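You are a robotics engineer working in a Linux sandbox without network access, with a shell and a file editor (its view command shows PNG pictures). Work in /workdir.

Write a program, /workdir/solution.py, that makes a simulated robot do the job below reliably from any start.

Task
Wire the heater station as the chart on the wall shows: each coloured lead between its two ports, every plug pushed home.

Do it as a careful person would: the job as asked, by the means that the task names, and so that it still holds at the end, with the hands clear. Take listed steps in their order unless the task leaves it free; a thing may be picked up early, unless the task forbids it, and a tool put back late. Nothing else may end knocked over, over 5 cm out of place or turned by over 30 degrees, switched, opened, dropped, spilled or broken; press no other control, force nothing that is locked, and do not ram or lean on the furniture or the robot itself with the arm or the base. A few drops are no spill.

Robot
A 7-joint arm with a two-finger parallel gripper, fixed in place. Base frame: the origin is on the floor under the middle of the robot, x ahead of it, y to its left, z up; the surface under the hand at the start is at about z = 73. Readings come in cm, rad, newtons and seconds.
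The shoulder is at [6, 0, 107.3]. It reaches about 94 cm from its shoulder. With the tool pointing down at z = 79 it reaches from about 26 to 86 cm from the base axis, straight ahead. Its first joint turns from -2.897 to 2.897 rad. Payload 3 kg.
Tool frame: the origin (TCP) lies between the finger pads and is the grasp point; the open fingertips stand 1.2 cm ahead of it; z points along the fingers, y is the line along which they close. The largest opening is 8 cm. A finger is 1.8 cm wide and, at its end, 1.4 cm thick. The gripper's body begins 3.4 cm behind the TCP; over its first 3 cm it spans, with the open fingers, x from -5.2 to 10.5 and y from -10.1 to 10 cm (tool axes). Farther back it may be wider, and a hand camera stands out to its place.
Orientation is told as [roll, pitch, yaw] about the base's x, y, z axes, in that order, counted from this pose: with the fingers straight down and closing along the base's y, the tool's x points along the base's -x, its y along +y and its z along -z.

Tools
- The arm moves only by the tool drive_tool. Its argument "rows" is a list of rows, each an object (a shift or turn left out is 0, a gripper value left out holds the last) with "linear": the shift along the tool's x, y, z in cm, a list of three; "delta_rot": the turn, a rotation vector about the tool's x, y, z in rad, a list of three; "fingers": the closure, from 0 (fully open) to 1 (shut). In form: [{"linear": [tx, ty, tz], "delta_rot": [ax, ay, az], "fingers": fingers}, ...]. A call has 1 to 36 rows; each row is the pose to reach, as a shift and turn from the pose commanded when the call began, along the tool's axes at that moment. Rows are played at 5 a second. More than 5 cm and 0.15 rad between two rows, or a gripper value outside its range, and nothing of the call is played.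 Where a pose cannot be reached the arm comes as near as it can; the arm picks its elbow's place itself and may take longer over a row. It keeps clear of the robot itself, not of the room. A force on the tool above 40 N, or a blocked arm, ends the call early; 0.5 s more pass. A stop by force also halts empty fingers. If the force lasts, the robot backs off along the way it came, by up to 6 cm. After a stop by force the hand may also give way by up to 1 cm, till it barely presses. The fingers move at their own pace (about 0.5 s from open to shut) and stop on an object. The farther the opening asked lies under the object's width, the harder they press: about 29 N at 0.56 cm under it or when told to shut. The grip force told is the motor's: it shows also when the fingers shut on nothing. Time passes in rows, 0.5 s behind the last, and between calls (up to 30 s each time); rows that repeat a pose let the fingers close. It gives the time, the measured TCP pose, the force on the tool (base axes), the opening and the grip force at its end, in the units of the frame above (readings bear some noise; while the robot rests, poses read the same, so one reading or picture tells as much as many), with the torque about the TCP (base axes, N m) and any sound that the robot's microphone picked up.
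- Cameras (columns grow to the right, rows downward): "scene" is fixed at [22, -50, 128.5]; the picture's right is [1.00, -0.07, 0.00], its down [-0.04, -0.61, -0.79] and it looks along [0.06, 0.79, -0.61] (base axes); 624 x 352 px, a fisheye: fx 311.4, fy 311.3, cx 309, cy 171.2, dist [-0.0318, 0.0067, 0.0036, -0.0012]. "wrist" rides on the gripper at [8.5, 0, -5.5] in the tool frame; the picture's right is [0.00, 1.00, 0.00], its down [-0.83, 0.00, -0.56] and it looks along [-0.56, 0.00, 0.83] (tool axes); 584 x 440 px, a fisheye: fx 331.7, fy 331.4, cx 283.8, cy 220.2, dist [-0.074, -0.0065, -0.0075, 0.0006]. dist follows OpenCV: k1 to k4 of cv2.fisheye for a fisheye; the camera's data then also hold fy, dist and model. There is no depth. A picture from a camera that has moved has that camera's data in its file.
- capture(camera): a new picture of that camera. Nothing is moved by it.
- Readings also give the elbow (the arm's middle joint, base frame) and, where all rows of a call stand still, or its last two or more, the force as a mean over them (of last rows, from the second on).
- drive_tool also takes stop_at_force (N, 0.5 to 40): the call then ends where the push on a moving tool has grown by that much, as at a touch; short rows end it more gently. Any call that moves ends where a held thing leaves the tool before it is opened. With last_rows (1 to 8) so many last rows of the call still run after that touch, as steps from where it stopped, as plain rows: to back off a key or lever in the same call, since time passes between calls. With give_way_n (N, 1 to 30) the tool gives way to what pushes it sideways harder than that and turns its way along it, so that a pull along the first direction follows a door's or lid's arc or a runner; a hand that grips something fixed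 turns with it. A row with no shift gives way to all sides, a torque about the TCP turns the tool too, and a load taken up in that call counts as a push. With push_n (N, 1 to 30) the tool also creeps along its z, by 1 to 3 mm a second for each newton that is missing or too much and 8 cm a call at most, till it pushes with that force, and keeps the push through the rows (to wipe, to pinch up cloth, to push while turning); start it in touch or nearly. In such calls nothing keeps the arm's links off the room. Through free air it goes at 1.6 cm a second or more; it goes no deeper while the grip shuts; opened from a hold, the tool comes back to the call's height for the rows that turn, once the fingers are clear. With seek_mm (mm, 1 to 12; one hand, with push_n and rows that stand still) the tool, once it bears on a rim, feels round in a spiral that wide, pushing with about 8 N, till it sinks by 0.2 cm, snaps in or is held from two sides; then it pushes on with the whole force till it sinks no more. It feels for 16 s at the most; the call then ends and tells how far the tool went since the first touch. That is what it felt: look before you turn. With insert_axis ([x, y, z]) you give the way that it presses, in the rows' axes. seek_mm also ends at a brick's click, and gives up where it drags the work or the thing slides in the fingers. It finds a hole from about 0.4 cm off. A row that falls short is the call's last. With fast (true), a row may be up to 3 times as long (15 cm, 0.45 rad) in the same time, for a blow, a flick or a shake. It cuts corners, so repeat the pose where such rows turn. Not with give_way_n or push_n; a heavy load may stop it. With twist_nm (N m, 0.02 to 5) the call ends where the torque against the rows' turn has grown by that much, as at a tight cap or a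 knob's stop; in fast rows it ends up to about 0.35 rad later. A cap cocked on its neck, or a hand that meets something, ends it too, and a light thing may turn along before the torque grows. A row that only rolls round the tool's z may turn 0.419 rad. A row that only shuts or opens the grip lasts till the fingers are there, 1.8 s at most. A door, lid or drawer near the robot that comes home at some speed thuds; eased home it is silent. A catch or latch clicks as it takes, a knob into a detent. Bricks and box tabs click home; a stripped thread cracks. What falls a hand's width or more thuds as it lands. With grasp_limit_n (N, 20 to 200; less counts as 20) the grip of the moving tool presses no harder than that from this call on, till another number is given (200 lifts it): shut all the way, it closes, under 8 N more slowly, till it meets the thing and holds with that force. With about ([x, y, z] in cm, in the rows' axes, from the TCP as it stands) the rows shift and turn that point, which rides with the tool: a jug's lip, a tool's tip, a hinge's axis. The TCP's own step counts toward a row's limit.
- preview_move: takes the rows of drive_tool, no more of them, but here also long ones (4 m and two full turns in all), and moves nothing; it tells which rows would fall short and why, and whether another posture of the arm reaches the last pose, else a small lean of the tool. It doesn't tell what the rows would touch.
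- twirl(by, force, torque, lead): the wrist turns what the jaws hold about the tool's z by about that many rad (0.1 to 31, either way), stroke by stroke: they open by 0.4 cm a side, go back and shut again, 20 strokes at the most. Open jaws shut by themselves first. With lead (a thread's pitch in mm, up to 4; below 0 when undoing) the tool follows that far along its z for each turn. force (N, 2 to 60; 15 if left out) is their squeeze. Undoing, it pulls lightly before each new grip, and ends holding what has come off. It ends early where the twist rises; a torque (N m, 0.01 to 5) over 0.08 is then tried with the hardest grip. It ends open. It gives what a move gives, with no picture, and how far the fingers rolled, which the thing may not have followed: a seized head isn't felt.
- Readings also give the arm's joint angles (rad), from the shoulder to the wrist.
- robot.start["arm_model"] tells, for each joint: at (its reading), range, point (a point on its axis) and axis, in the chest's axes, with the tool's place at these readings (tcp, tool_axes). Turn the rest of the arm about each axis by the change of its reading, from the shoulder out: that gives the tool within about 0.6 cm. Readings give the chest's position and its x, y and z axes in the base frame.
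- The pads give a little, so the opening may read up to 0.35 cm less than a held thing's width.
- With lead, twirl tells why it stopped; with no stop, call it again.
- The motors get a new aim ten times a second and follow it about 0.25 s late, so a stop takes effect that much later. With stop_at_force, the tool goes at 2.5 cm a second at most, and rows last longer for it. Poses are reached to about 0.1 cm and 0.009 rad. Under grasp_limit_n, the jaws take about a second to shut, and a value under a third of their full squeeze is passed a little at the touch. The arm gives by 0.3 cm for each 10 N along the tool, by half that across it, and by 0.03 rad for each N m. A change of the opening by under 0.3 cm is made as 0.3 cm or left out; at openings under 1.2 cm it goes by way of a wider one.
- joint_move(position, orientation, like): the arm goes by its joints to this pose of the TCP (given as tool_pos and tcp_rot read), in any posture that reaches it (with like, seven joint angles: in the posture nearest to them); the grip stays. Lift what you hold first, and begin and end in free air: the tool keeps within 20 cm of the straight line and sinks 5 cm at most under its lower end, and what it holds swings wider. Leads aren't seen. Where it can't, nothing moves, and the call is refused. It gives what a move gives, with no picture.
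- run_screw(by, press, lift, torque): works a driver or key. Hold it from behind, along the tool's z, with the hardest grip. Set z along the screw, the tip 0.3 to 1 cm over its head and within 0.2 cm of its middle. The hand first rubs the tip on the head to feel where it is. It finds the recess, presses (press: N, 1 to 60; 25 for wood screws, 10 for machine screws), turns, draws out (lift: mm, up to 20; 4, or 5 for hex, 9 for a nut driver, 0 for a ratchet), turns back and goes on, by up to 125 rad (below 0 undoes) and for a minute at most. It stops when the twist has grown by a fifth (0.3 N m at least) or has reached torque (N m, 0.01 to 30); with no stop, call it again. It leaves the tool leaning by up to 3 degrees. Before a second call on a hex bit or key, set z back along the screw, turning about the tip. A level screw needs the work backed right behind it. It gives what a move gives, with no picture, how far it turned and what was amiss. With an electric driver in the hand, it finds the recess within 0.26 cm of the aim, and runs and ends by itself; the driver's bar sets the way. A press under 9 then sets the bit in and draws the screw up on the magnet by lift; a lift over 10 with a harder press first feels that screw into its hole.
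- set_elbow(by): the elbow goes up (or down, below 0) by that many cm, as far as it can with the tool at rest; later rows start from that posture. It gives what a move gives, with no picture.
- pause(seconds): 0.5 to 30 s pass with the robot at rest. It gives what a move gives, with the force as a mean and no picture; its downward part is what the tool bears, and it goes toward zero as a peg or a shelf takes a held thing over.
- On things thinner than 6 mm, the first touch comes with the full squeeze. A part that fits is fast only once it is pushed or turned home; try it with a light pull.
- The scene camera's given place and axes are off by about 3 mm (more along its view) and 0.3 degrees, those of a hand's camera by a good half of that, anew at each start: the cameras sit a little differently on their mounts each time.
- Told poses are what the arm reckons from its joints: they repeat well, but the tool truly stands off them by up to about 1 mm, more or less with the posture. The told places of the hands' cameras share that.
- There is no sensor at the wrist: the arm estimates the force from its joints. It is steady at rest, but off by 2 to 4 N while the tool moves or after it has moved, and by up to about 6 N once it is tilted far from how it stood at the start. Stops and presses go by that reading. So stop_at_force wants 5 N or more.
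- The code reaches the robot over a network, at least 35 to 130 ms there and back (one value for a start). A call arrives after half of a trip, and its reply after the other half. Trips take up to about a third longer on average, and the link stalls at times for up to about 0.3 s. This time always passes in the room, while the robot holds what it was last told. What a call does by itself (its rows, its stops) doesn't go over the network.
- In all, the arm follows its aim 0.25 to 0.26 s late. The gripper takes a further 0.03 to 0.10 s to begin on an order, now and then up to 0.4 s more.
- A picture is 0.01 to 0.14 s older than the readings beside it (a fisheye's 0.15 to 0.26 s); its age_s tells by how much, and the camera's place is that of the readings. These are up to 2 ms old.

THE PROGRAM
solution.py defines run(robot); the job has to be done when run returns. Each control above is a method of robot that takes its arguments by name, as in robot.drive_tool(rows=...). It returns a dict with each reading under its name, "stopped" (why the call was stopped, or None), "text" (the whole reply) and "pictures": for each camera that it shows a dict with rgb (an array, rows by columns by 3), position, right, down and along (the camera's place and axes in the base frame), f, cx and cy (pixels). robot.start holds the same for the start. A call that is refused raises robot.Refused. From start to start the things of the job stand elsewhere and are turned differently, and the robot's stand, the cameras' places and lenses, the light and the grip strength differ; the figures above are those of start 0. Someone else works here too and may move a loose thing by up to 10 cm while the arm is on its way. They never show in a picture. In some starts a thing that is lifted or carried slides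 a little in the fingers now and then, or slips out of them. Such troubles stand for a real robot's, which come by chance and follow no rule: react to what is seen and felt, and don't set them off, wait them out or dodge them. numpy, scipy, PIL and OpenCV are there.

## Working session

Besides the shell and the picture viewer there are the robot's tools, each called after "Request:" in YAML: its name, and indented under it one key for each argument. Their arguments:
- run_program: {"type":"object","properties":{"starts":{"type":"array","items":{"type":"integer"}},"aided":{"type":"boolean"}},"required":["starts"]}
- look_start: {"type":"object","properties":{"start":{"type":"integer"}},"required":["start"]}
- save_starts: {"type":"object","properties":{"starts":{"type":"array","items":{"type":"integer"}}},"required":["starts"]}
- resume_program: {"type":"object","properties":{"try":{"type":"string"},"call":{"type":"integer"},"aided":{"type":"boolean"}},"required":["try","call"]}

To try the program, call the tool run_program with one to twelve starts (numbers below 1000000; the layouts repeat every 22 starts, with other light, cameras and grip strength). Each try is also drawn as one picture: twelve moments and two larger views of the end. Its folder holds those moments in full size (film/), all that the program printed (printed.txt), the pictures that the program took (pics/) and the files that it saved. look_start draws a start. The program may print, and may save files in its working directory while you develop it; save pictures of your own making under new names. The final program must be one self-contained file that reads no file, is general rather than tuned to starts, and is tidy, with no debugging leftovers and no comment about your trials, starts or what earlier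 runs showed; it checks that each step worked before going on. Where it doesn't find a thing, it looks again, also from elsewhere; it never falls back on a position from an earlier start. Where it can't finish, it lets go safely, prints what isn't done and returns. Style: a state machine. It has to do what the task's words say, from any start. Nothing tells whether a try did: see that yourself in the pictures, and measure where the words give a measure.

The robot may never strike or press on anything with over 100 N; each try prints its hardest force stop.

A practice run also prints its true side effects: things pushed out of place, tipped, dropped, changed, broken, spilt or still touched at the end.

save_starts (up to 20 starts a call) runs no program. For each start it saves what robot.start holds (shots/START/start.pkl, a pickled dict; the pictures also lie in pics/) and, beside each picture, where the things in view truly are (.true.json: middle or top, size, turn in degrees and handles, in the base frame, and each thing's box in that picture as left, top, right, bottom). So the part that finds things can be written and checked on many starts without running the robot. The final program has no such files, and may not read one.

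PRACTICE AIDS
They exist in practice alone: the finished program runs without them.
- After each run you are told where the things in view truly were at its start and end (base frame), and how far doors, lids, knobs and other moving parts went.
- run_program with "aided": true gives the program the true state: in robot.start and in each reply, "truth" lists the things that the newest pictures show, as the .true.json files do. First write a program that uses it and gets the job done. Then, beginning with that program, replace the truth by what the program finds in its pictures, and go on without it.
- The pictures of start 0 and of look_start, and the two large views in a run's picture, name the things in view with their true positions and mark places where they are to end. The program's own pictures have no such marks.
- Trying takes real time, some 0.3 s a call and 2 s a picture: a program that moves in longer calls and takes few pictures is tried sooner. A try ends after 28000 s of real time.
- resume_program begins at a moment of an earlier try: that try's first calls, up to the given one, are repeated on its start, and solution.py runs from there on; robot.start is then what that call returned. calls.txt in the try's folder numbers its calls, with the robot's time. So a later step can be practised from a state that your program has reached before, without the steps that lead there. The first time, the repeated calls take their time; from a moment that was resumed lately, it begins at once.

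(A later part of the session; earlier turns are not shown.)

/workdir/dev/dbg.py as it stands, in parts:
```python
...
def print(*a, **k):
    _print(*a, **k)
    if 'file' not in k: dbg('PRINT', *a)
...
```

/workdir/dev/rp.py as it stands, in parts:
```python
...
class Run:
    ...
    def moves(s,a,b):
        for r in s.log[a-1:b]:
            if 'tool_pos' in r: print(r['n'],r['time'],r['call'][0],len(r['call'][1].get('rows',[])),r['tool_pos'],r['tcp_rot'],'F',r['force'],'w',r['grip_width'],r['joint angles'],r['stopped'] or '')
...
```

Request:
run_program:
  starts: [37,41,122,143,164,185,206,227,248,269,290,311]

```text
start 37: the program ran to its end; ended at 2014 s after 1166 calls; force stops 0; side effects: none; picture: runs/018_start37/film.png
truly, at the start (base frame, cm): red lead middle [74.0, -20.3, 73.3]; red plug middle [72.8, -6.5, 73.8], turned -14.0 degrees; red plug middle [77.6, -6.9, 73.8], turned -39.0 degrees; yellow lead middle [53.9, -18.7, 73.3]; yellow plug middle [46.1, -11.5, 73.6], turned -28.0 degrees; yellow plug middle [50.1, -8.8, 73.6], turned -118.0 degrees; blue lead middle [76.7, 31.4, 73.3]; blue plug middle [72.8, 18.5, 73.8], turned -179.0 degrees; blue plug middle [77.4, 17.4, 73.8], turned -18.0 degrees; green lead middle [57.7, 33.4, 73.3]; green plug middle [53.4, 23.7, 73.6], turned -149.0 degrees; green plug middle [58.1, 22.8, 73.6], turned -156.0 degrees; white lead middle [46.3, 16.7, 73.3]; white plug middle [46.9, 0.9, 73.7], turned -151.0 degrees; white plug middle [51.6, 1.8, 73.7], turned 3.0 degrees
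truly, at the end (base frame, cm): red lead middle [67.6, 21.6, 75.4]; red plug middle [79.3, 33.9, 77.2], turned -91.0 degrees; red plug middle [79.3, 11.6, 77.2], turned -89.0 degrees; yellow lead middle [75.2, 23.5, 75.8]; yellow plug middle [78.5, 16.8, 77.2], turned 94.0 degrees; yellow plug middle [78.5, 27.9, 77.2], turned 90.0 degrees; blue lead middle [67.5, -9.9, 75.0]; blue plug middle [79.3, 1.2, 77.2], turned 90.0 degrees; blue plug middle [79.3, -21.1, 77.2], turned 92.0 degrees; green lead middle [70.9, -6.8, 75.9]; green plug middle [78.5, -4.0, 77.2], turned 90.0 degrees; green plug middle [78.5, -15.1, 77.2], turned 90.0 degrees; white lead middle [66.8, -13.0, 74.6]; white plug middle [78.3, -32.1, 77.2], turned -87.0 degrees; white plug middle [78.3, 6.4, 77.2], turned 66.0 degrees
truly, parts that move: brown mailer left inner wall turns from 90 (shut) to 0 (open) degrees: 0 at the start, 0 to 0 on the way, 0 at the end
The chart shows, from left to right: red, yellow, yellow, red, white, blue, green, green, blue, white
All leads are wired as the chart shows.

start 41: the program ran to its end; ended at 1424 s after 801 calls; force stops 0; side effects: none; picture: runs/018_start41/film.png
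truly, at the start (base frame, cm): red lead middle [72.1, -16.7, 73.4]; red plug middle [69.5, -4.3, 73.8], turned 13.0 degrees; red plug middle [74.0, -2.8, 73.8], turned -30.0 degrees; yellow lead middle [67.1, -28.0, 73.3]; yellow plug middle [64.4, -17.7, 73.6], turned -68.0 degrees; yellow plug middle [69.2, -17.6, 73.6], turned -129.0 degrees; blue lead middle [75.0, 23.5, 73.3]; blue plug middle [69.0, 11.2, 73.8], turned -165.0 degrees; blue plug middle [73.6, 9.8, 73.8], turned -33.0 degrees; green lead middle [62.0, 42.5, 73.3]; green plug middle [59.9, 32.1, 73.6], turned -136.0 degrees; green plug middle [64.7, 32.3, 73.6], turned -144.0 degrees; white lead middle [51.3, 14.2, 73.3]; white plug middle [47.9, -1.2, 73.7], turned -166.0 degrees; white plug middle [52.6, -1.6, 73.7], turned -11.0 degrees
truly, at the end (base frame, cm): red lead middle [71.6, 25.7, 75.5]; red plug middle [79.3, 11.6, 77.2], turned -90.0 degrees; red plug middle [79.3, 33.9, 77.2], turned -90.0 degrees; yellow lead middle [75.1, 24.2, 74.9]; yellow plug middle [78.5, 16.8, 77.2], turned 92.0 degrees; yellow plug middle [78.5, 27.9, 77.2], turned -91.0 degrees; blue lead middle [70.1, -8.9, 75.2]; blue plug middle [79.3, -21.1, 77.2], turned -89.0 degrees; blue plug middle [79.3, 1.2, 77.2], turned 90.0 degrees; green lead middle [68.9, -9.6, 74.9]; green plug middle [78.5, -15.1, 77.2], turned -89.0 degrees; green plug middle [78.5, -4.0, 77.2], turned -89.0 degrees; white lead middle [67.2, -13.3, 74.6]; white plug middle [78.3, 6.4, 77.2], turned -89.0 degrees; white plug middle [78.3, -32.1, 77.2], turned 108.0 degrees
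truly, parts that move: brown mailer left inner wall turns from 90 (shut) to 0 (open) degrees: 0 at the start, 0 to 0 on the way, 0 at the end; brown mailer left outer wall turns from 90 (shut) to 0 (open) degrees: 0 at the start, 0 to 0 on the way, 0 at the end; brown mailer left back ear turns from 90 (shut) to 0 (open) degrees: 0 at the start, 0 to 0 on the way, 0 at the end; brown mailer left wall top turns from 90 (shut) to 0 (open) degrees: 0 at the start, 0 to 0 on the way, 0 at the end; brown mailer left front ear turns from 90 (shut) to 0 (open) degrees: -0 at the start, -0 to -0 on the way, -0 at the end
The chart shows, from left to right: red, yellow, yellow, red, white, blue, green, green, blue, white
All leads are wired as the chart shows.

start 122: the program ran to its end; ended at 1113 s after 659 calls; force stops 0; side effects: none; picture: runs/018_start122/film.png
truly, at the start (base frame, cm): red lead middle [63.1, -20.8, 73.3]; red plug middle [66.3, -7.1, 73.8], turned -36.0 degrees; red plug middle [70.3, -9.7, 73.8], turned -92.0 degrees; yellow lead middle [60.3, -36.5, 73.3]; yellow plug middle [53.1, -28.8, 73.6], turned -39.0 degrees; yellow plug middle [57.2, -26.4, 73.6], turned -134.0 degrees; blue lead middle [69.7, 25.4, 73.3]; blue plug middle [65.5, 12.0, 73.8], turned -164.0 degrees; blue plug middle [70.2, 12.2, 73.8], turned -3.0 degrees; green lead middle [61.0, 39.8, 73.3]; green plug middle [63.2, 29.4, 73.6], turned -96.0 degrees; green plug middle [67.6, 31.5, 73.6], turned -39.0 degrees; white lead middle [49.6, -0.4, 73.3]; white plug middle [51.0, -16.1, 73.7], turned -148.0 degrees; white plug middle [55.6, -15.0, 73.7], turned 6.0 degrees
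truly, at the end (base frame, cm): red lead middle [69.1, 17.8, 75.1]; red plug middle [79.3, 6.6, 77.2], turned -91.0 degrees; red plug middle [79.3, 28.9, 77.2], turned -88.0 degrees; yellow lead middle [75.1, 19.3, 74.9]; yellow plug middle [78.5, 11.8, 77.2], turned 94.0 degrees; yellow plug middle [78.5, 22.9, 77.2], turned -87.0 degrees; blue lead middle [72.6, -13.2, 76.4]; blue plug middle [79.3, -26.1, 77.2], turned 90.0 degrees; blue plug middle [79.3, -3.8, 77.2], turned 91.0 degrees; green lead middle [68.8, -14.2, 75.1]; green plug middle [78.5, -20.1, 77.2], turned -89.0 degrees; green plug middle [78.5, -9.0, 77.2], turned -86.0 degrees; white lead middle [67.8, -18.0, 74.8]; white plug middle [78.3, 1.4, 77.2], turned -91.0 degrees; white plug middle [78.3, -37.1, 77.2], turned -86.0 degrees
truly, parts that move: brown mailer left inner wall turns from 90 (shut) to 0 (open) degrees: 0 at the start, 0 to 0 on the way, 0 at the end
The chart shows, from left to right: red, yellow, yellow, red, white, blue, green, green, blue, white
All leads are wired as the chart shows.

start 143: the program ran to its end; ended at 1414 s after 801 calls; force stops 0; side effects: none; picture: runs/018_start143/film.png
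truly, at the start (base frame, cm): red lead middle [70.3, -32.0, 73.3]; red plug middle [70.7, -18.1, 73.8], turned -37.0 degrees; red plug middle [74.7, -20.6, 73.8], turned -159.0 degrees; yellow lead middle [65.7, -41.0, 73.3]; yellow plug middle [59.2, -32.7, 73.6], turned -45.0 degrees; yellow plug middle [63.5, -30.6, 73.6], turned -125.0 degrees; blue lead middle [66.0, 13.5, 73.3]; blue plug middle [68.3, -0.4, 73.8], turned -133.0 degrees; blue plug middle [72.2, 2.3, 73.8], turned 29.0 degrees; green lead middle [59.9, 21.8, 73.3]; green plug middle [58.4, 11.3, 73.6], turned -116.0 degrees; green plug middle [63.1, 11.7, 73.6], turned -108.0 degrees; white lead middle [52.2, 0.0, 73.3]; white plug middle [58.5, -14.5, 73.7], turned -130.0 degrees; white plug middle [62.5, -11.9, 73.7], turned 25.0 degrees
truly, at the end (base frame, cm): red lead middle [71.7, 14.6, 75.8]; red plug middle [79.3, 23.9, 77.2], turned -90.0 degrees; red plug middle [79.3, 1.6, 77.2], turned -90.0 degrees; yellow lead middle [68.9, 12.4, 75.0]; yellow plug middle [78.5, 17.9, 77.2], turned 91.0 degrees; yellow plug middle [78.5, 6.8, 77.2], turned 93.0 degrees; blue lead middle [67.4, -19.3, 74.7]; blue plug middle [79.3, -31.1, 77.2], turned -90.0 degrees; blue plug middle [79.3, -8.8, 77.2], turned 88.0 degrees; green lead middle [68.7, -19.6, 75.1]; green plug middle [78.5, -25.1, 77.2], turned -85.0 degrees; green plug middle [78.5, -14.0, 77.2], turned -79.0 degrees; white lead middle [66.8, -23.0, 74.6]; white plug middle [78.3, -42.1, 77.2], turned -89.0 degrees; white plug middle [78.3, -3.6, 77.2], turned 91.0 degrees
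truly, parts that move: brown mailer left inner wall turns from 90 (shut) to 0 (open) degrees: 0 at the start, 0 to 0 on the way, 0 at the end
The chart shows, from left to right: red, yellow, yellow, red, white, blue, green, green, blue, white
All leads are wired as the chart shows.

start 164: the program ran to its end; ended at 2475 s after 1474 calls; force stops 0; side effects: none; picture: runs/018_start164/film.png
truly, at the start (base frame, cm): red lead middle [74.6, -13.7, 73.3]; red plug middle [68.0, -1.8, 73.8], turned 19.0 degrees; red plug middle [72.4, 0.0, 73.8], turned -15.0 degrees; yellow lead middle [40.5, -18.8, 73.3]; yellow plug middle [42.7, -8.5, 73.6], turned -87.0 degrees; yellow plug middle [47.0, -10.5, 73.6], turned -177.0 degrees; blue lead middle [74.7, 24.6, 73.3]; blue plug middle [66.9, 13.6, 73.8], turned 163.0 degrees; blue plug middle [71.0, 11.2, 73.8], turned -35.0 degrees; green lead middle [55.9, 41.0, 73.3]; green plug middle [56.3, 30.4, 73.6], turned -123.0 degrees; green plug middle [60.9, 31.7, 73.6], turned -130.0 degrees; white lead middle [63.9, 3.5, 73.3]; white plug middle [59.8, -10.0, 73.7], turned 157.0 degrees; white plug middle [63.8, -12.6, 73.7], turned -38.0 degrees
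truly, at the end (base frame, cm): red lead middle [67.3, 22.9, 74.6]; red plug middle [79.3, 33.9, 77.2], turned -97.0 degrees; red plug middle [79.3, 11.6, 77.2], turned 144.0 degrees; yellow lead middle [73.0, 24.6, 75.2]; yellow plug middle [78.5, 16.8, 77.2], turned -149.0 degrees; yellow plug middle [78.5, 27.9, 77.2], turned -91.0 degrees; blue lead middle [68.6, -11.5, 76.5]; blue plug middle [79.3, 1.2, 77.2], turned -89.0 degrees; blue plug middle [79.3, -21.1, 77.2], turned 87.0 degrees; green lead middle [71.3, -7.2, 75.6]; green plug middle [78.5, -4.0, 77.2], turned 90.0 degrees; green plug middle [78.5, -15.1, 77.2], turned 80.0 degrees; white lead middle [66.9, -13.8, 74.5]; white plug middle [78.3, -32.1, 77.2], turned -89.0 degrees; white plug middle [78.3, 6.4, 77.2], turned 90.0 degrees
truly, parts that move: brown mailer left inner wall turns from 90 (shut) to 0 (open) degrees: 0 at the start, 0 to 0 on the way, 0 at the end; brown mailer left wall top turns from 90 (shut) to 0 (open) degrees: 0 at the start, 0 to 0 on the way, 0 at the end; brown mailer left outer wall turns from 90 (shut) to 0 (open) degrees: 0 at the start, 0 to 0 on the way, 0 at the end; brown mailer left front ear turns from 90 (shut) to 0 (open) degrees: -0 at the start, -0 to -0 on the way, -0 at the end
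The chart shows, from left to right: red, yellow, yellow, red, white, blue, green, green, blue, white
The fingers missed the blue lead.
The fingers missed the blue lead.
The fingers missed the blue lead.
The fingers missed the blue lead.
The fingers missed the blue lead.
LAY_ASIDE was cut short: stopped in row 2: the force on the tool changed by as much as was asked; the commanded pose now lies on the row's line, as far along as the tool got
The fingers missed the blue lead.
The fingers missed the blue lead.
The blue lead is not as it was seen from above.
The blue lead is not as it was seen from above.
The fingers missed the blue lead.
The blue lead is not as it was seen from above.
The fingers missed the blue lead.
The blue lead is not as it was seen from above.
The fingers missed the blue lead.
The blue lead is not as it was seen from above.
The blue lead is not as it was seen from above.
The fingers missed the blue lead.
The blue lead is not as it was seen from above.
The blue lead is not as it was seen from above.
The blue lead is not as it was seen from above.
The blue lead is not as it was seen from above.
The blue lead is not as it was seen from above.
The blue lead is not as it was seen from above.
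The blue lead is not as it was seen from above.
All leads are wired as the chart shows.

start 185: the program ran to its end; ended at 1285 s after 759 calls; force stops 0; side effects: none; picture: runs/018_start185/film.png
truly, at the start (base frame, cm): red lead middle [71.0, -27.2, 73.3]; red plug middle [72.4, -13.4, 73.8], turned -26.0 degrees; red plug middle [77.0, -14.8, 73.8], turned -50.0 degrees; yellow lead middle [56.8, -48.1, 73.3]; yellow plug middle [60.5, -38.2, 73.6], turned -96.0 degrees; yellow plug middle [64.5, -40.9, 73.6], turned 174.0 degrees; blue lead middle [67.0, 14.3, 73.3]; blue plug middle [69.2, 0.7, 73.8], turned -130.0 degrees; blue plug middle [73.7, 2.3, 73.8], turned 2.0 degrees; green lead middle [45.5, 24.2, 73.3]; green plug middle [50.1, 14.6, 73.6], turned -99.0 degrees; green plug middle [53.8, 17.6, 73.6], turned -107.0 degrees; white lead middle [45.0, 3.5, 73.3]; white plug middle [47.4, -12.1, 73.7], turned -144.0 degrees; white plug middle [51.9, -10.6, 73.7], turned 10.0 degrees
truly, at the end (base frame, cm): red lead middle [72.6, 13.3, 75.4]; red plug middle [79.3, 23.9, 77.2], turned 88.0 degrees; red plug middle [79.3, 1.6, 77.2], turned -91.0 degrees; yellow lead middle [68.9, 12.4, 74.9]; yellow plug middle [78.5, 17.9, 77.2], turned 91.0 degrees; yellow plug middle [78.5, 6.8, 77.2], turned -96.0 degrees; blue lead middle [67.4, -20.1, 74.6]; blue plug middle [79.3, -31.1, 77.2], turned -90.0 degrees; blue plug middle [79.3, -8.8, 77.2], turned 87.0 degrees; green lead middle [69.1, -18.7, 76.0]; green plug middle [78.5, -14.0, 77.2], turned 90.0 degrees; green plug middle [78.5, -25.1, 77.2], turned -87.0 degrees; white lead middle [67.2, -23.1, 74.7]; white plug middle [78.3, -3.6, 77.2], turned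 87.0 degrees; white plug middle [78.3, -42.1, 77.2], turned -90.0 degrees
truly, parts that move: brown mailer left inner wall turns from 90 (shut) to 0 (open) degrees: 0 at the start, 0 to 0 on the way, 0 at the end
The chart shows, from left to right: red, yellow, yellow, red, white, blue, green, green, blue, white
All leads are wired as the chart shows.

start 206: the program ran to its end; ended at 1374 s after 780 calls; force stops 0; side effects: none; picture: runs/018_start206/film.png
truly, at the start (base frame, cm): red lead middle [73.2, -31.6, 73.3]; red plug middle [67.9, -18.9, 73.8], turned 3.0 degrees; red plug middle [72.5, -17.8, 73.8], turned -21.0 degrees; yellow lead middle [61.6, -35.6, 73.3]; yellow plug middle [58.9, -25.3, 73.6], turned -61.0 degrees; yellow plug middle [63.7, -25.2, 73.6], turned -151.0 degrees; blue lead middle [74.7, 27.0, 73.3]; blue plug middle [69.2, 14.4, 73.8], turned -163.0 degrees; blue plug middle [73.9, 13.3, 73.8], turned -30.0 degrees; green lead middle [65.1, 37.4, 73.3]; green plug middle [60.1, 28.0, 73.6], turned -153.0 degrees; green plug middle [64.8, 26.8, 73.6], turned -160.0 degrees; white lead middle [51.6, 14.0, 73.3]; white plug middle [49.4, -1.7, 73.7], turned -161.0 degrees; white plug middle [54.2, -1.6, 73.7], turned -7.0 degrees
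truly, at the end (base frame, cm): red lead middle [71.8, 20.2, 74.7]; red plug middle [79.3, 6.6, 77.2], turned -90.0 degrees; red plug middle [79.3, 28.9, 77.2], turned 92.0 degrees; yellow lead middle [75.1, 19.3, 74.9]; yellow plug middle [78.5, 11.8, 77.2], turned -95.0 degrees; yellow plug middle [78.5, 22.9, 77.2], turned -89.0 degrees; blue lead middle [67.3, -15.3, 74.8]; blue plug middle [79.3, -26.1, 77.2], turned -89.0 degrees; blue plug middle [79.3, -3.8, 77.2], turned -89.0 degrees; green lead middle [75.2, -12.6, 74.8]; green plug middle [78.5, -9.0, 77.2], turned 93.0 degrees; green plug middle [78.5, -20.1, 77.2], turned 84.0 degrees; white lead middle [66.7, -18.0, 74.7]; white plug middle [78.3, -37.1, 77.2], turned -83.0 degrees; white plug middle [78.3, 1.4, 77.2], turned -47.0 degrees
truly, parts that move: brown mailer left inner wall turns from 90 (shut) to 0 (open) degrees: 0 at the start, 0 to 0 on the way, 0 at the end; brown mailer left back ear turns from 90 (shut) to 0 (open) degrees: 0 at the start, 0 to 0 on the way, 0 at the end; brown mailer left front ear turns from 90 (shut) to 0 (open) degrees: -0 at the start, -0 to -0 on the way, -0 at the end; brown mailer left wall top turns from 90 (shut) to 0 (open) degrees: 0 at the start, 0 to 0 on the way, 0 at the end
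The chart shows, from left to right: red, yellow, yellow, red, white, blue, green, green, blue, white
All leads are wired as the chart shows.

start 227: the program ran to its end; ended at 1442 s after 818 calls; force stops 0; side effects: none; picture: runs/018_start227/film.png
truly, at the start (base frame, cm): red lead middle [77.4, -33.9, 73.3]; red plug middle [72.7, -22.6, 73.8], turned 30.0 degrees; red plug middle [76.5, -19.9, 73.8], turned -128.0 degrees; yellow lead middle [49.8, -32.9, 73.3]; yellow plug middle [51.2, -22.4, 73.6], turned -84.0 degrees; yellow plug middle [55.7, -24.2, 73.6], turned -174.0 degrees; blue lead middle [68.4, 6.3, 73.4]; blue plug middle [67.6, -7.5, 73.8], turned -174.0 degrees; blue plug middle [72.4, -7.0, 73.8], turned -172.0 degrees; green lead middle [66.7, 36.5, 73.3]; green plug middle [59.9, 28.3, 73.6], turned -164.0 degrees; green plug middle [64.2, 26.2, 73.6], turned -172.0 degrees; white lead middle [62.8, 7.0, 73.4]; white plug middle [50.7, -3.3, 73.7], turned -40.0 degrees; white plug middle [54.6, -6.2, 73.7], turned -37.0 degrees
truly, at the end (base frame, cm): red lead middle [68.1, 17.3, 75.8]; red plug middle [79.3, 28.9, 77.2], turned 90.0 degrees; red plug middle [79.3, 6.6, 77.2], turned -93.0 degrees; yellow lead middle [68.7, 17.3, 75.1]; yellow plug middle [78.5, 22.9, 77.2], turned 89.0 degrees; yellow plug middle [78.5, 11.8, 77.2], turned -97.0 degrees; blue lead middle [67.3, -14.9, 74.7]; blue plug middle [79.3, -26.1, 77.2], turned -90.0 degrees; blue plug middle [79.3, -3.8, 77.2], turned 86.0 degrees; green lead middle [70.7, -11.9, 76.0]; green plug middle [78.5, -9.0, 77.2], turned 90.0 degrees; green plug middle [78.5, -20.1, 77.2], turned 89.0 degrees; white lead middle [66.7,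 -17.9, 74.6]; white plug middle [78.3, -37.1, 77.2], turned -89.0 degrees; white plug middle [78.3, 1.4, 77.2], turned -91.0 degrees
truly, parts that move: brown mailer left inner wall turns from 90 (shut) to 0 (open) degrees: 0 at the start, 0 to 0 on the way, 0 at the end; brown mailer left back ear turns from 90 (shut) to 0 (open) degrees: 0 at the start, 0 to 0 on the way, 0 at the end; brown mailer left lid wing turns from 90 (shut) to 0 (open) degrees: 0 at the start, 0 to 0 on the way, 0 at the end
The chart shows, from left to right: red, yellow, yellow, red, white, blue, green, green, blue, white
All leads are wired as the chart shows.

start 248: the program ran to its end; ended at 1448 s after 819 calls; force stops 0; side effects: none; picture: runs/018_start248/film.png
truly, at the start (base frame, cm): red lead middle [63.8, -27.0, 73.3]; red plug middle [68.4, -14.0, 73.8], turned -38.0 degrees; red plug middle [72.6, -16.4, 73.8], turned -64.0 degrees; yellow lead middle [53.5, -27.6, 73.3]; yellow plug middle [47.4, -18.9, 73.6], turned -41.0 degrees; yellow plug middle [51.9, -17.1, 73.6], turned -130.0 degrees; blue lead middle [75.8, 16.5, 73.3]; blue plug middle [70.5, 4.0, 73.8], turned 177.0 degrees; blue plug middle [75.0, 2.6, 73.8], turned -23.0 degrees; green lead middle [59.8, 36.7, 73.3]; green plug middle [55.0, 27.3, 73.6], turned -151.0 degrees; green plug middle [59.7, 26.1, 73.6], turned -159.0 degrees; white lead middle [57.3, 6.0, 73.3]; white plug middle [53.0, -9.2, 73.7], turned -169.0 degrees; white plug middle [57.8, -9.8, 73.7], turned -15.0 degrees
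truly, at the end (base frame, cm): red lead middle [70.9, 18.1, 75.5]; red plug middle [79.3, 6.6, 77.2], turned -90.0 degrees; red plug middle [79.3, 28.9, 77.2], turned 90.0 degrees; yellow lead middle [68.8, 17.3, 75.0]; yellow plug middle [78.5, 11.8, 77.2], turned -93.0 degrees; blue lead middle [71.7, -13.5, 76.4]; blue plug middle [79.3, -26.1, 77.2], turned -90.0 degrees; blue plug middle [79.3, -3.8, 77.2], turned -90.0 degrees; green lead middle [75.3, -12.7, 75.1]; green plug middle [78.5, -9.0, 77.2], turned -89.0 degrees; green plug middle [78.5, -20.1, 77.2], turned 88.0 degrees; white lead middle [69.1, -17.6, 74.4]; white plug middle [78.3, 1.4, 77.2], turned -74.0 degrees; white plug middle [78.3, -37.1, 77.2], turned -82.0 degrees
truly, parts that move: brown mailer left inner wall turns from 90 (shut) to 0 (open) degrees: 0 at the start, 0 to 0 on the way, 0 at the end; brown mailer left wall top turns from 90 (shut) to 0 (open) degrees: 0 at the start, 0 to 0 on the way, 0 at the end; brown mailer left outer wall turns from 90 (shut) to 0 (open) degrees: 0 at the start, 0 to 0 on the way, 0 at the end; brown mailer left front ear turns from 90 (shut) to 0 (open) degrees: -0 at the start, -0 to -0 on the way, -0 at the end
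The chart shows, from left to right: red, yellow, yellow, red, white, blue, green, green, blue, white
All leads are wired as the chart shows.

start 269: the program ran to its end; ended at 1443 s after 798 calls; force stops 0; side effects: none; picture: runs/018_start269/film.png
truly, at the start (base frame, cm): red lead middle [69.5, -30.9, 73.3]; red plug middle [68.4, -16.9, 73.8], turned -16.0 degrees; red plug middle [73.0, -17.9, 73.8], turned -95.0 degrees; yellow lead middle [67.9, -45.9, 73.3]; yellow plug middle [64.8, -35.8, 73.6], turned -69.0 degrees; yellow plug middle [69.6, -35.5, 73.6], turned -148.0 degrees; blue lead middle [70.7, 7.7, 73.4]; blue plug middle [70.5, -5.7, 73.8], turned -170.0 degrees; blue plug middle [74.8, -5.9, 73.8], turned -169.0 degrees; green lead middle [52.0, 21.8, 73.3]; green plug middle [54.9, 11.6, 73.6], turned -108.0 degrees; green plug middle [59.1, 13.9, 73.6], turned -116.0 degrees; white lead middle [60.8, 1.8, 73.4]; white plug middle [49.9, -9.8, 73.7], turned -36.0 degrees; white plug middle [53.9, -12.3, 73.7], turned -36.0 degrees
truly, at the end (base frame, cm): red lead middle [67.6, 13.5, 75.1]; red plug middle [79.3, 1.6, 77.2], turned -93.0 degrees; red plug middle [79.3, 23.9, 77.2], turned -89.0 degrees; yellow lead middle [68.8, 12.1, 75.2]; yellow plug middle [78.5, 17.9, 77.2], turned 81.0 degrees; yellow plug middle [78.5, 6.8, 77.2], turned 91.0 degrees; blue lead middle [67.7, -19.2, 75.4]; blue plug middle [79.3, -8.8, 77.2], turned 90.0 degrees; blue plug middle [79.3, -31.1, 77.2], turned -88.0 degrees; green lead middle [68.8, -19.8, 75.1]; green plug middle [78.5, -25.1, 77.2], turned -90.0 degrees; green plug middle [78.5, -14.0, 77.2], turned -90.0 degrees; white lead middle [66.9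, -22.9, 74.3]; white plug middle [78.3, -42.1, 77.2], turned -123.0 degrees; white plug middle [78.3, -3.6, 77.2], turned -85.0 degrees
truly, parts that move: brown mailer left inner wall turns from 90 (shut) to 0 (open) degrees: 0 at the start, 0 to 0 on the way, 0 at the end
The chart shows, from left to right: red, yellow, yellow, red, white, blue, green, green, blue, white
All leads are wired as the chart shows.

start 290: the program ran to its end; ended at 1573 s after 893 calls; force stops 0; side effects: none; picture: runs/018_start290/film.png
truly, at the start (base frame, cm): red lead middle [72.8, -28.8, 73.3]; red plug middle [69.8, -15.3, 73.8], turned -7.0 degrees; red plug middle [74.6, -15.1, 73.8], turned -32.0 degrees; yellow lead middle [59.3, -43.4, 73.3]; yellow plug middle [52.5, -35.3, 73.6], turned -35.0 degrees; yellow plug middle [56.7, -33.1, 73.6], turned -125.0 degrees; blue lead middle [63.8, 15.5, 73.3]; blue plug middle [66.0, 1.9, 73.8], turned -108.0 degrees; blue plug middle [70.5, 3.4, 73.8], turned -144.0 degrees; green lead middle [60.8, 19.6, 73.6]; green plug middle [52.5, 14.0, 73.6], turned 154.0 degrees; green plug middle [56.5, 9.1, 73.7], turned -11.0 degrees; white lead middle [56.7, -0.3, 73.3]; white plug middle [50.3, -15.1, 73.7], turned -165.0 degrees; white plug middle [55.0, -14.8, 73.7], turned -1.0 degrees
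truly, at the end (base frame, cm): red lead middle [67.3, 7.9, 75.2]; red plug middle [79.3, -3.4, 77.2], turned -89.0 degrees; red plug middle [79.3, 18.9, 77.2], turned -88.0 degrees; yellow lead middle [75.2, 8.8, 75.5]; yellow plug middle [78.5, 1.8, 77.2], turned 102.0 degrees; yellow plug middle [78.5, 12.9, 77.2], turned 90.0 degrees; blue lead middle [67.3, -25.3, 74.7]; blue plug middle [79.3, -36.1, 77.2], turned -90.0 degrees; blue plug middle [79.3, -13.8, 77.2], turned -88.0 degrees; green lead middle [70.8, -22.4, 75.4]; green plug middle [78.5, -19.0, 77.2], turned 90.0 degrees; green plug middle [78.5, -30.1, 77.2], turned 82.0 degrees; white lead middle [66.8, -27.5, 74.4]; white plug middle [78.2, -47.1, 77.1], turned -43.0 degrees; white plug middle [78.3, -8.6, 77.2], turned 87.0 degrees
truly, parts that move: brown mailer left inner wall turns from 90 (shut) to 0 (open) degrees: 0 at the start, 0 to 0 on the way, 0 at the end; brown mailer left wall top turns from 90 (shut) to 0 (open) degrees: 0 at the start, 0 to 0 on the way, 0 at the end
The chart shows, from left to right: red, yellow, yellow, red, white, blue, green, green, blue, white
All leads are wired as the chart shows.

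start 311: the program ran to its end; ended at 1498 s after 822 calls; force stops 0; side effects: none; picture: runs/018_start311/film.png
truly, at the start (base frame, cm): red lead middle [71.4, -19.0, 73.3]; red plug middle [73.5, -5.4, 73.8], turned -28.0 degrees; red plug middle [78.0, -6.9, 73.8], turned -53.0 degrees; yellow lead middle [57.3, -37.9, 73.3]; yellow plug middle [55.3, -27.6, 73.6], turned -65.0 degrees; yellow plug middle [60.1, -27.7, 73.6], turned -155.0 degrees; blue lead middle [74.6, 22.7, 73.3]; blue plug middle [69.5, 10.1, 73.8], turned 177.0 degrees; blue plug middle [74.1, 8.7, 73.8], turned -21.0 degrees; green lead middle [66.8, 45.5, 73.3]; green plug middle [65.5, 35.0, 73.6], turned -132.0 degrees; green plug middle [70.3, 35.5, 73.6], turned -139.0 degrees; white lead middle [50.9, 3.0, 73.3]; white plug middle [57.0, -11.6, 73.7], turned -130.0 degrees; white plug middle [61.1, -9.1, 73.7], turned 24.0 degrees
truly, at the end (base frame, cm): red lead middle [67.4, 17.2, 75.9]; red plug middle [79.3, 6.6, 77.2], turned -90.0 degrees; red plug middle [79.3, 28.9, 77.2], turned -91.0 degrees; yellow lead middle [68.8, 17.1, 75.2]; yellow plug middle [78.5, 22.9, 77.2], turned 86.0 degrees; yellow plug middle [78.5, 11.8, 77.2], turned 93.0 degrees; blue lead middle [68.2, -14.2, 76.3]; blue plug middle [79.3, -26.1, 77.2], turned -91.0 degrees; blue plug middle [79.3, -3.8, 77.2], turned -90.0 degrees; green lead middle [68.9, -14.0, 76.0]; green plug middle [78.5, -9.0, 77.2], turned 91.0 degrees; green plug middle [78.5, -20.1, 77.2], turned 83.0 degrees; white lead middle [66.8, -18.0, 74.5]; white plug middle [78.3, -37.1, 77.2], turned -88.0 degrees; white plug middle [78.3, 1.4, 77.2], turned 89.0 degrees
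truly, parts that move: brown mailer left inner wall turns from 90 (shut) to 0 (open) degrees: 0 at the start, 0 to 0 on the way, 0 at the end
The chart shows, from left to right: red, yellow, yellow, red, white, blue, green, green, blue, white
All leads are wired as the chart shows.
```

```bash
cd /workdir/dev && python summ.py 018_start164 018_start290 018_start37 | cut -c1-200; awk '/GRASP white plug .* port 9/{f=1} f' /workdir/runs/018_start290/dbg.txt | grep -v "set_elbow\|pause" | cut -c1-230
```

```text
== 018_start164
56 white plug-back 60,-10 h58 c3.0 >aside
93 blue plug-back 67,14 h62 c3.7 >aside
129 red plug-back 68,-3 h-68 c4.8 >aside
168 green plug 60,32 h-73 c2.1 >7 p19/21 F20*
227 green plug 52,3 h135 c1.5 >6 p19/21 F15*
281 blue plug 46,38 h72 c0.0 >8 p20/20 F20*
352 blue cord-back 57,-21 h-13 c23.3 >aside !365 The fingers missed the blue lead.
382 blue cord-back 59,-21 h9 c23.8 >aside !395 The fingers missed the blue lead.
409 blue cord-back 62,-20 h22 c24.0 >aside !424 The fingers missed the blue lead.
441 blue cord-back 64,-19 h1 c24.5 >aside !454 The fingers missed the blue lead.
470 blue cord-back 57,-21 h-13 c23.3 >aside !483 The fingers missed the blue lead.
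499 blue cord-back 66,-20 h-11 c25.5 >aside STOP@513 !513 LAY_ASIDE was cut short: stopped in row 2: the force on the tool
530 blue cord-back 66,-20 h-9 c29.6 >aside !543 The fingers missed the blue lead.
557 blue cord-back 59,-21 h9 c28.1 >aside !570 The fingers missed the blue lead.
587 blue cord-back 61,-20 h22 c28.3 >aside !590 The blue lead is not as it was seen from above.
603 blue cord 57,-21 h153 c30.3 >aside !608 The blue lead is not as it was seen from above.
624 blue cord-back 64,-20 h5 c28.8 >aside !637 The fingers missed the blue lead.
651 blue cord 57,-21 h25 c30.8 >aside !654 The blue lead is not as it was seen from above.
665 blue cord-back 68,-20 h-9 c31.0 >aside !680 The fingers missed the blue lead.
694 blue cord 59,-21 h46 c31.3 >aside !699 The blue lead is not as it was seen from above.
715 blue cord-back 66,-20 h-8 c29.7 >aside !728 The fingers missed the blue lead.
742 blue cord 60,-21 h173 c32.3 >aside !746 The blue lead is not as it was seen from above.
760 blue cord 58,-21 h154 c30.3 >aside !763 The blue lead is not as it was seen from above.
774 blue cord-back 61,-20 h-16 c32.1 >aside !789 The fingers missed the blue lead. HEARD@792  thud [51.77, -35.38
803 blue cord-back 54,-26 h105 c20.7 >aside !808 The blue lead is not as it was seen from above.
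821 blue cord 54,-25 h-78 c21.6 >aside !826 The blue lead is not as it was seen from above.
841 blue cord-back 54,-26 h108 c21.1 >aside !844 The blue lead is not as it was seen from above.
857 blue cord-back 54,-26 h70 c23.6 >aside !861 The blue lead is not as it was seen from above.
874 blue cord 54,-25 h-79 c21.4 >aside !877 The blue lead is not as it was seen from above.
890 blue cord 54,-25 h-41 c25.4 >aside !893 The blue lead is not as it was seen from above.
906 blue cord-back 54,-26 h70 c23.7 >aside !910 The blue lead is not as it was seen from above.
923 blue cord-back 56,-16 h33 c26.9 >aside
956 blue cord-back 58,-20 h81 c22.5 >aside
990 blue plug-back 54,8 h-83 c23.5 n >aside
1028 blue cord-back 56,-1 h-25 c31.1 >aside
1059 blue plug 53,4 h115 c0.5 >5 p20/20 F22*
1120 yellow plug 42,-9 h67 c0.2 >2 p19/20 F19*
1174 yellow plug 56,29 h-160 c0.6 >1 p19/20 F20*
1233 red plug 52,-6 h90 c0.0 >3 p20/20 F19*
1291 red plug 49,31 h112 c0.0 >0 p21/21 F24*
1354 white plug 54,-41 h-100 c0.0 >9 p19/20 F18*
1413 white plug 46,5 h88 c0.0 >4 p18/20 F15* !1474 All leads are wired as the chart shows. END 2474s
== 018_start290
 cov:gb
54 green plug-back 52,14 h53 c3.0 >aside
92 blue plug 65,3 h-72 c1.4 >aside cov:bw
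133 yellow plug 53,-36 h118 c0.0 >2 p16/20 F20* cov:bw
187 yellow cord-back 61,17 h-18 c10.1 >aside cov:bw
217 yellow plug 60,19 h135 c0.1 >1 p21/21 F19* cov:bw
277 red cord 70,-25 h64 c14.6 >aside
311 green plug 45,-22 h75 c0.0 >7 p18/20 F17* cov:bw
360 green plug 68,-52 h-70 c0.8 >6 p21/21 F14* cov:bw
412 blue plug 55,31 h75 c0.0 >8 p14/22 F14*
474 blue plug-back 49,-51 h13 c7.0 >aside
508 blue plug 45,-19 h143 c0.1 >5 p19/20 F21*
565 red plug 36,33 h168 c1.2 >3 p19/20 F16*
629 red plug 58,20 h102 c0.0 >0 p20/20 F17*
690 white plug 50,-14 h-83 c0.0 >9 p24/25 STOP@722 F17* gap@732 0.29/0.62 F31 NOSNAP gap@750 0.31/0.77 gap@752 0.39/0.62 gap@754 0.39/0.78 F30 NOSNAP gap@778 0.44/0.73 gap@780 0.55/0.69 gap@782 0.54/0
825 white plug 49,-7 h123 c0.0 >4 p19/20 F21* !892 All leads are wired as the chart shows. END 1573s
== 018_start37
52 red cord-back 72,-29 h-14 c14.7 >aside
89 blue cord-back 76,40 h8 c18.4 >aside
124 yellow plug 47,-12 h125 c0.0 >2 p19/20 F19*
175 yellow cord-back 62,29 h-25 c11.0 >aside
209 yellow cord-back 66,33 h-51 c14.3 >aside
238 yellow cord 64,33 h125 c18.2 >aside
273 yellow cord 64,32 h125 c22.4 >aside
303 yellow cord-back 64,31 h-45 c26.8 >aside
332 yellow cord 63,31 h136 c30.6 >aside
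367 yellow cord 63,31 h138 c34.8 >aside
397 yellow cord-back 63,31 h-49 c38.7 >aside
426 yellow plug 64,39 h80 c1.6 >1 p19/20 F15*
480 green plug-back 58,23 h85 c3.0 >aside
523 green plug 54,-41 h-93 c0.0 >7 p23/22 F14*
583 green cord 57,-1 h144 c14.0 >aside
614 green plug 60,1 h140 c0.0 >6 p23/24 F20*
668 blue plug 45,-29 h103 c1.5 >8 p19/20 F17*
727 blue plug 43,-12 h172 c1.7 >5 p20/20 F15*
790 red cord 39,9 h95 c16.2 n >aside
826 red plug 44,-8 h-90 c0.4 >3 p19/20 F18* gap@871 0.26/0.69 gap@873 0.39/0.72 gap@875 0.28/0.69 F31 NOSNAP gap@901 0.36/0.66 gap@903 0.47/0.70 gap@905 0.42/0.64 F28 NOSNAP gap@931 0.39/0.69 gap@933 
978 red plug 54,31 h100 c0.0 >0 p19/20 F21*
1037 white plug 47,1 h-78 c2.6 >9 p15/32 F17*
1090 white plug 51,11 h105 c0.0 >4 p19/20 F20* !1165 All leads are wired as the chart shows. END 2014s
[690 1249s] SURVEY -> GRASP white plug fwd=True [ 50.13 -14.37  74.58] h -83 cost 0.0 o 2.8 port 9 cpu 0.8
[699 1264s]    fit_lying_plug white [ 50.25 -15.24  73.58] h -86 p 0.2 share 0.50 from [ 50.24 -15.35  73.7 ] -87
[706 1275s]    sink_to 0.02 [ 50.19 -14.53  74.6 ] j [0.555, 0.677, -0.719, 2.498, -0.284, 0.061, 1.758]
[707 1276s] GRASP -> CARRY w 1.24 fz 0 2 4 3 2 3 cpu 0.4
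[707 1276s]    landing [43.78 -1.14] 128
[712 1314s] CARRY -> AIM  cpu 0.0
[714 1317s]    fit_held_plug white centre [-0.13  0.    1.06] exp [-0.2   0.    1.23] pitch 23.5 exp 25.3 share 1.00
[716 1319s] AIM -> PUSH  cpu 0.1
[722 1331s]     drive_tool stopped: stopped in row 3: it sank and bears again, or is held from two sides; the commanded pose is now the measured one heard: None [77.21, -46.94, 77.89] [-2.1, -1.8, 2.3] 1.27 [2.147, -1.463, -2.302,
[724 1334s]     drive_tool stopped: None heard: snap [77.55, -46.97, 77.92] [-8.7, 2.1, 2.2] 1.27 [2.166, -1.478, -2.295, 0.824, -1.028, 0.693, -0.307]
[726 1337s] PUSH -> RELEASE 1.51:0* 1.24:0 0.92:-0 0.84:6 0.82:17 0.29:8 -0.05:8* -0.13:17* -0.13:9* lat [7.33 2.86] cpu 0.0
[728 1340s] RELEASE -> CHECK_PORT  cpu 0.0
[730 1342s]    fit_seated_plug white gap 0.16 share 0.66
[732 1344s]    fit_seated_plug white gap 0.29 share 0.62
[734 1346s]    fit_seated_plug white gap 0.18 share 0.62
[738 1353s] CHECK_PORT -> PUSH  cpu 0.5
[746 1364s] PUSH -> RELEASE 0.19:0* 0.18:11 0.18:17 0.15:25 0.09:28 0.08:29 0.02:31 0.02:19 lat [9.79 1.93] cpu 0.0
[748 1368s] RELEASE -> CHECK_PORT  cpu 0.0
[750 1370s]    fit_seated_plug white gap 0.31 share 0.77
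[752 1372s]    fit_seated_plug white gap 0.39 share 0.62
[754 1373s]    fit_seated_plug white gap 0.39 share 0.78
[758 1381s] CHECK_PORT -> PUSH  cpu 0.5
[774 1404s] PUSH -> RELEASE 0.38:0 0.36:12 0.35:18 0.29:24 0.24:25 0.24:25 0.18:26 0.13:27 -0.03:28 -0.03:28 -0.17:27 -0.24:28 -0.30:28 -0.31:29 -0.45:30 -0.43:16 lat [10.4   1.68] cpu 0.0
[776 1407s] RELEASE -> CHECK_PORT  cpu 0.0
[778 1409s]    fit_seated_plug white gap 0.44 share 0.73
[780 1410s]    fit_seated_plug white gap 0.55 share 0.69
[782 1412s]    fit_seated_plug white gap 0.54 share 0.77
[786 1420s] CHECK_PORT -> PUSH  cpu 0.5
[805 1447s] PUSH -> RELEASE 0.44:0 0.43:11 0.42:18 0.39:24 0.31:25 0.19:25 0.19:25 0.08:25 -0.01:26 -0.13:26 -0.13:26 -0.29:26 -0.38:26 -0.38:26 -0.52:26 -0.60:27 -0.65:27 -0.78:27 -0.77:11 lat [13.42  1.94] cpu 0.0
[807 1450s] RELEASE -> CHECK_PORT  cpu 0.0
[809 1452s]    fit_seated_plug white gap 0.44 share 0.72
[811 1454s]    fit_seated_plug white gap 0.56 share 0.78
[813 1455s]    fit_seated_plug white gap 0.53 share 0.78
[813 1455s] CHECK_PORT -> SURVEY  cpu 0.4
[820 1467s]     joint_move stopped: None heard: None [51.68, -26.28, 105.02] [0.4, -2.3, 1.1] 7.96 [-0.279, 0.028, -0.223, 2.066, -0.068, 1.171, -0.466]
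[824 1472s]    look_over_bench white:(49 -7 h123 s1.6)
[825 1472s] SURVEY -> GRASP white plug fwd=True [49.44 -7.19 74.58] h 123 cost 0.0 o 2.8 port 4 cpu 0.9
[834 1489s]    fit_lying_plug white [49.29 -6.65 73.75] h 124 p -0.5 share 0.73 from [49.07 -6.51 73.7 ] 125
[841 1499s]    sink_to -0.04 [49.74 -7.23 74.54] j [0.037, 0.515, -0.22, 2.33, 0.607, 0.646, -2.878]
[842 1501s] GRASP -> CARRY w 1.25 fz 0 0 -1 -1 -1 -1 cpu 0.4
[845 1516s] CARRY -> AIM  cpu 0.0
[847 1519s]    fit_held_plug white centre [-0.52  0.    1.07] exp [-0.42  0.    0.98] pitch 19.1 exp 20.2 share 1.00
[849 1521s] AIM -> PUSH  cpu 0.1
[857 1532s]     drive_tool stopped: None heard: snap [77.5, -8.88, 78.08] [-12.7, 2.6, 3.9] 1.27 [0.068, 0.857, -0.182, 1.695, 0.548, 0.298, -0.524]
[859 1535s] PUSH -> RELEASE 1.53:0 1.22:1 0.95:1 0.69:3 0.47:7 0.34:12 0.05:11 -0.13:13* -0.14:21* -0.14:14* lat [5.18 2.67] cpu 0.0
[861 1539s] RELEASE -> CHECK_PORT  cpu 0.0
[865 1542s]    fit_seated_plug white gap -0.02 share 0.88
[865 1542s] CHECK_PORT -> SURVEY  cpu 0.1
[865 1542s] SURVEY -> INSPECT  cpu 0.0
[869 1547s]    fit_seated_plug red gap -0.03 share 0.88
[873 1551s]    fit_seated_plug yellow gap -0.01 share 0.81
[875 1553s]    fit_seated_plug yellow gap 0.03 share 0.88
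[877 1555s]    fit_seated_plug red gap 0.00 share 0.83
[879 1557s]    fit_seated_plug white gap -0.03 share 0.89
[881 1559s]    fit_seated_plug blue gap -0.02 share 0.84
[883 1561s]    fit_seated_plug green gap -0.06 share 0.88
[885 1563s]    fit_seated_plug green gap -0.02 share 0.86
[887 1565s]    fit_seated_plug blue gap -0.03 share 0.88
[889 1567s]    fit_seated_plug white gap 0.07 share 0.88
[889 1567s] INSPECT -> FINISH  cpu 1.2
[892 1573s] PRINT All leads are wired as the chart shows.
[892 1573s] FINISH -> DONE  cpu 0.0
```

```bash
cd /workdir/dev && python - <<'E'
from rp import *
r=Run('018_start290'); r.moves(707,716)
print([ (q['n'],q['call'][0]) for q in r.log[706:714]])
r=Run('018_start37'); r.moves(843,853)
r=Run('014_start3'); r.moves(535,552)
import glob
for d in sorted(glob.glob('/workdir/runs/01[48]*')):
    r=Run(d.split('/')[-1]); 
    bad=[q['n'] for q in r.log if 'joint angles' in q and abs(q['joint angles'][2])>1.3]
    if bad: print(d[-12:],[ (a) for a,b in zip(bad,[-9]+bad) if a-b>6],len(bad))
E
```

```text
707 1276.5 drive_tool 4 [50.2, -14.53, 74.6] [-0.004, -0.445, -1.51] F [0.5, -2.4, 1.3] w 1.24 [0.555, 0.677, -0.719, 2.498, -0.284, 0.061, 1.758] 
709 1300.5 drive_tool 15 [52.51, -9.78, 131.99] [0.004, -0.353, -0.803] F [0.9, -1.6, 1.6] w 1.24 [2.173, 0.531, -2.534, 1.944, 0.159, 1.318, 0.408] 
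710 1301.8 drive_tool 3 [49.25, -8.28, 131.95] [0.001, -0.339, -0.913] F [-1.0, -1.6, 0.5] w 1.24 [2.187, 0.63, -2.557, 1.998, 0.176, 1.382, 0.494] 
711 1309.7 drive_tool 36 [64.69, -42.78, 90.05] [-0.002, -0.353, -0.911] F [0.1, -1.6, 1.3] w 1.24 [1.97, -0.731, -2.515, 1.703, -0.876, 0.614, 0.848] 
712 1313.7 drive_tool 17 [70.56, -47.21, 82.96] [-0.002, -0.349, -0.007] F [0.0, -1.6, 2.4] w 1.26 [1.885, -1.274, -2.197, 1.216, -0.908, 0.798, -0.323] 
713 1316.7 drive_tool 2 [74.1, -47.13, 78.31] [-0.19, -0.433, 0.08] F [-0.9, -2.8, 0.7] w 1.26 [2.009, -1.37, -2.311, 1.108, -1.065, 0.578, -0.25] 
715 1318.1 drive_tool 3 [75.46, -47.19, 78.18] [-0.187, -0.426, 0.07] F [-1.6, -2.3, 1.0] w 1.26 [2.061, -1.41, -2.3, 1.009, -1.044, 0.62, -0.276] 
716 1319.0 drive_tool 1 [75.96, -47.33, 78.18] [-0.178, -0.412, 0.068] F [-0.6, -2.1, 1.3] w 1.26 [2.089, -1.433, -2.29, 0.948, -1.025, 0.66, -0.305] 
[(707, 'drive_tool'), (708, 'preview_move'), (709, 'drive_tool'), (710, 'drive_tool'), (711, 'drive_tool'), (712, 'drive_tool'), (713, 'drive_tool'), (714, 'capture')]
843 1534.4 drive_tool 13 [43.13, -7.76, 122.28] [-0.002, -0.351, -0.926] F [0.5, -3.0, 0.1] w 1.44 [-0.771, -0.85, 0.482, 2.424, 0.187, 1.199, 0.501] 
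844 1540.5 drive_tool 28 [55.3, 34.32, 122.38] [0.004, -0.349, -0.752] F [0.9, -2.8, -1.7] w 1.44 [-1.187, -0.592, 1.525, 1.604, 0.283, 1.403, 1.107] 
845 1548.3 drive_tool 36 [69.49, 11.63, 83.29] [0.004, -0.345, -0.3] F [0.9, -1.3, -0.5] w 1.44 [-2.25, -0.721, 2.487, 2.019, 0.682, 0.302, 0.093] 
846 1549.6 drive_tool 4 [70.82, 11.63, 83.0] [-0.007, -0.347, 0.002] F [-0.7, -3.5, -2.0] w 1.44 [-2.347, -0.719, 2.571, 1.967, 0.836, 0.304, -0.37] 
847 1552.2 drive_tool 2 [72.33, 11.64, 78.22] [0.002, -0.349, 0.007] F [1.5, -1.0, -0.9] w 1.44 [-2.34, -0.89, 2.553, 1.84, 1.068, 0.335, -0.525] 
849 1553.5 drive_tool 3 [73.61, 11.6, 78.22] [-0.003, -0.344, 0.007] F [0.1, -1.5, -1.0] w 1.44 [-2.309, -0.944, 2.492, 1.785, 1.096, 0.394, -0.517] 
850 1554.3 drive_tool 1 [74.17, 11.67, 78.19] [-0.004, -0.344, -0.002] F [1.9, -2.0, -1.9] w 1.44 [-2.311, -0.962, 2.484, 1.763, 1.089, 0.407, -0.492] 
851 1555.7 drive_tool 4 [74.17, 11.66, 78.2] [-0.004, -0.344, -0.002] F [2.0, -2.1, -1.8] w 1.44 [-2.311, -0.96, 2.484, 1.763, 1.089, 0.407, -0.492] 
852 1557.0 drive_tool 4 [74.45, 11.6, 78.2] [-0.004, -0.344, -0.002] F [0.8, -2.0, -2.2] w 1.44 [-2.314, -0.967, 2.482, 1.752, 1.086, 0.414, -0.489] 
853 1558.4 drive_tool 4 [74.7, 11.62, 78.18] [-0.004, -0.344, -0.002] F [-1.3, -2.0, -2.6] w 1.44 [-2.318, -0.972, 2.478, 1.742, 1.082, 0.421, -0.483] 
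536 981.9 drive_tool 4 [39.61, 32.46, 76.21] [0.0, -0.347, 2.414] F [-1.8, 1.6, 1.6] w 2.81 [0.298, 0.494, 0.394, 2.407, 0.445, 0.374, -2.18] 
537 983.3 drive_tool 4 [39.61, 32.5, 76.24] [0.0, -0.347, 2.414] F [-2.0, 1.5, 1.1] w 2.81 [0.298, 0.492, 0.394, 2.407, 0.445, 0.375, -2.18] 
538 984.7 drive_tool 4 [39.7, 32.51, 75.74] [0.0, -0.347, 2.414] F [-2.8, 1.9, 1.2] w 2.81 [0.3, 0.508, 0.393, 2.4, 0.442, 0.367, -2.182] 
539 986.0 drive_tool 4 [39.62, 32.48, 75.4] [0.0, -0.347, 2.414] F [-2.6, 2.0, 1.4] w 2.81 [0.3, 0.518, 0.393, 2.398, 0.442, 0.358, -2.183] 
540 987.4 drive_tool 4 [39.71, 32.59, 75.02] [0.0, -0.347, 2.414] F [-1.8, 2.7, 1.3] w 2.81 [0.302, 0.532, 0.391, 2.391, 0.438, 0.353, -2.183] 
541 988.8 drive_tool 4 [39.62, 32.55, 74.83] [0.0, -0.347, 2.414] F [-2.5, 2.4, 0.8] w 2.81 [0.302, 0.538, 0.391, 2.393, 0.438, 0.346, -2.185] 
542 990.2 drive_tool 4 [39.64, 32.46, 74.63] [0.0, -0.347, 2.414] F [-2.5, 2.5, 1.3] w 2.81 [0.3, 0.543, 0.391, 2.391, 0.438, 0.342, -2.189] 
543 991.8 drive_tool 4 [39.65, 32.46, 74.58] [0.0, -0.347, 2.414] F [-2.1, 2.3, 1.8] w 1.46 [0.3, 0.545, 0.391, 2.391, 0.436, 0.34, -2.189] 
545 1012.1 drive_tool 13 [42.27, 24.63, 122.27] [0.002, -0.349, 1.969] F [-2.0, 2.7, -0.4] w 1.46 [0.119, -0.424, 0.264, 2.124, 0.459, 1.457, -1.67] 
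546 1019.3 drive_tool 33 [55.74, 30.32, 122.29] [0.002, -0.349, -0.639] F [-2.0, 0.6, 0.0] w 1.46 [-0.955, -0.274, 1.449, 1.749, -0.047, 1.278, 1.159] 
547 1020.4 drive_tool 2 [56.62, 30.52, 122.32] [0.002, -0.353, -0.803] F [-2.6, -0.5, -0.4] w 1.46 [-1.171, -0.34, 1.62, 1.66, 0.005, 1.354, 1.271] 
548 1028.3 drive_tool 36 [68.98, 6.56, 83.37] [-0.004, -0.347, -0.375] F [-0.4, 0.4, 1.1] w 1.46 [-2.419, -0.642, 2.583, 2.087, 0.466, 0.237, 0.239] 
549 1029.9 drive_tool 5 [70.64, 6.68, 83.02] [0.004, -0.347, -0.002] F [-1.6, 1.6, 1.8] w 1.46 [-2.506, -0.663, 2.665, 2.009, 0.806, 0.26, -0.457] 
550 1032.6 drive_tool 2 [72.24, 6.59, 77.84] [-0.005, -0.356, 0.007] F [-1.2, 2.6, 0.4] w 1.46 [-2.471, -0.853, 2.628, 1.869, 1.066, 0.283, -0.634] 
552 1034.0 drive_tool 3 [73.49, 6.59, 77.88] [0.006, -0.353, -0.003] F [-1.8, 1.3, -0.4] w 1.46 [-2.419, -0.911, 2.545, 1.813, 1.134, 0.361, -0.641] 
/014_start12 [217] 2
/014_start18 [338] 1
/014_start19 [422] 1
s/014_start2 [723] 2
/014_start20 [72] 9
s/014_start3 [161, 546, 681] 41
s/014_start6 [730] 21
s/014_start8 [658] 12
s/014_start9 [79] 5
018_start122 [219, 330] 3
018_start164 [1015, 1141] 2
018_start185 [83] 2
018_start206 [669] 12
018_start227 [332] 1
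018_start269 [163] 2
018_start290 [709] 96
018_start311 [88] 2
/018_start37 [831, 1039] 135
```

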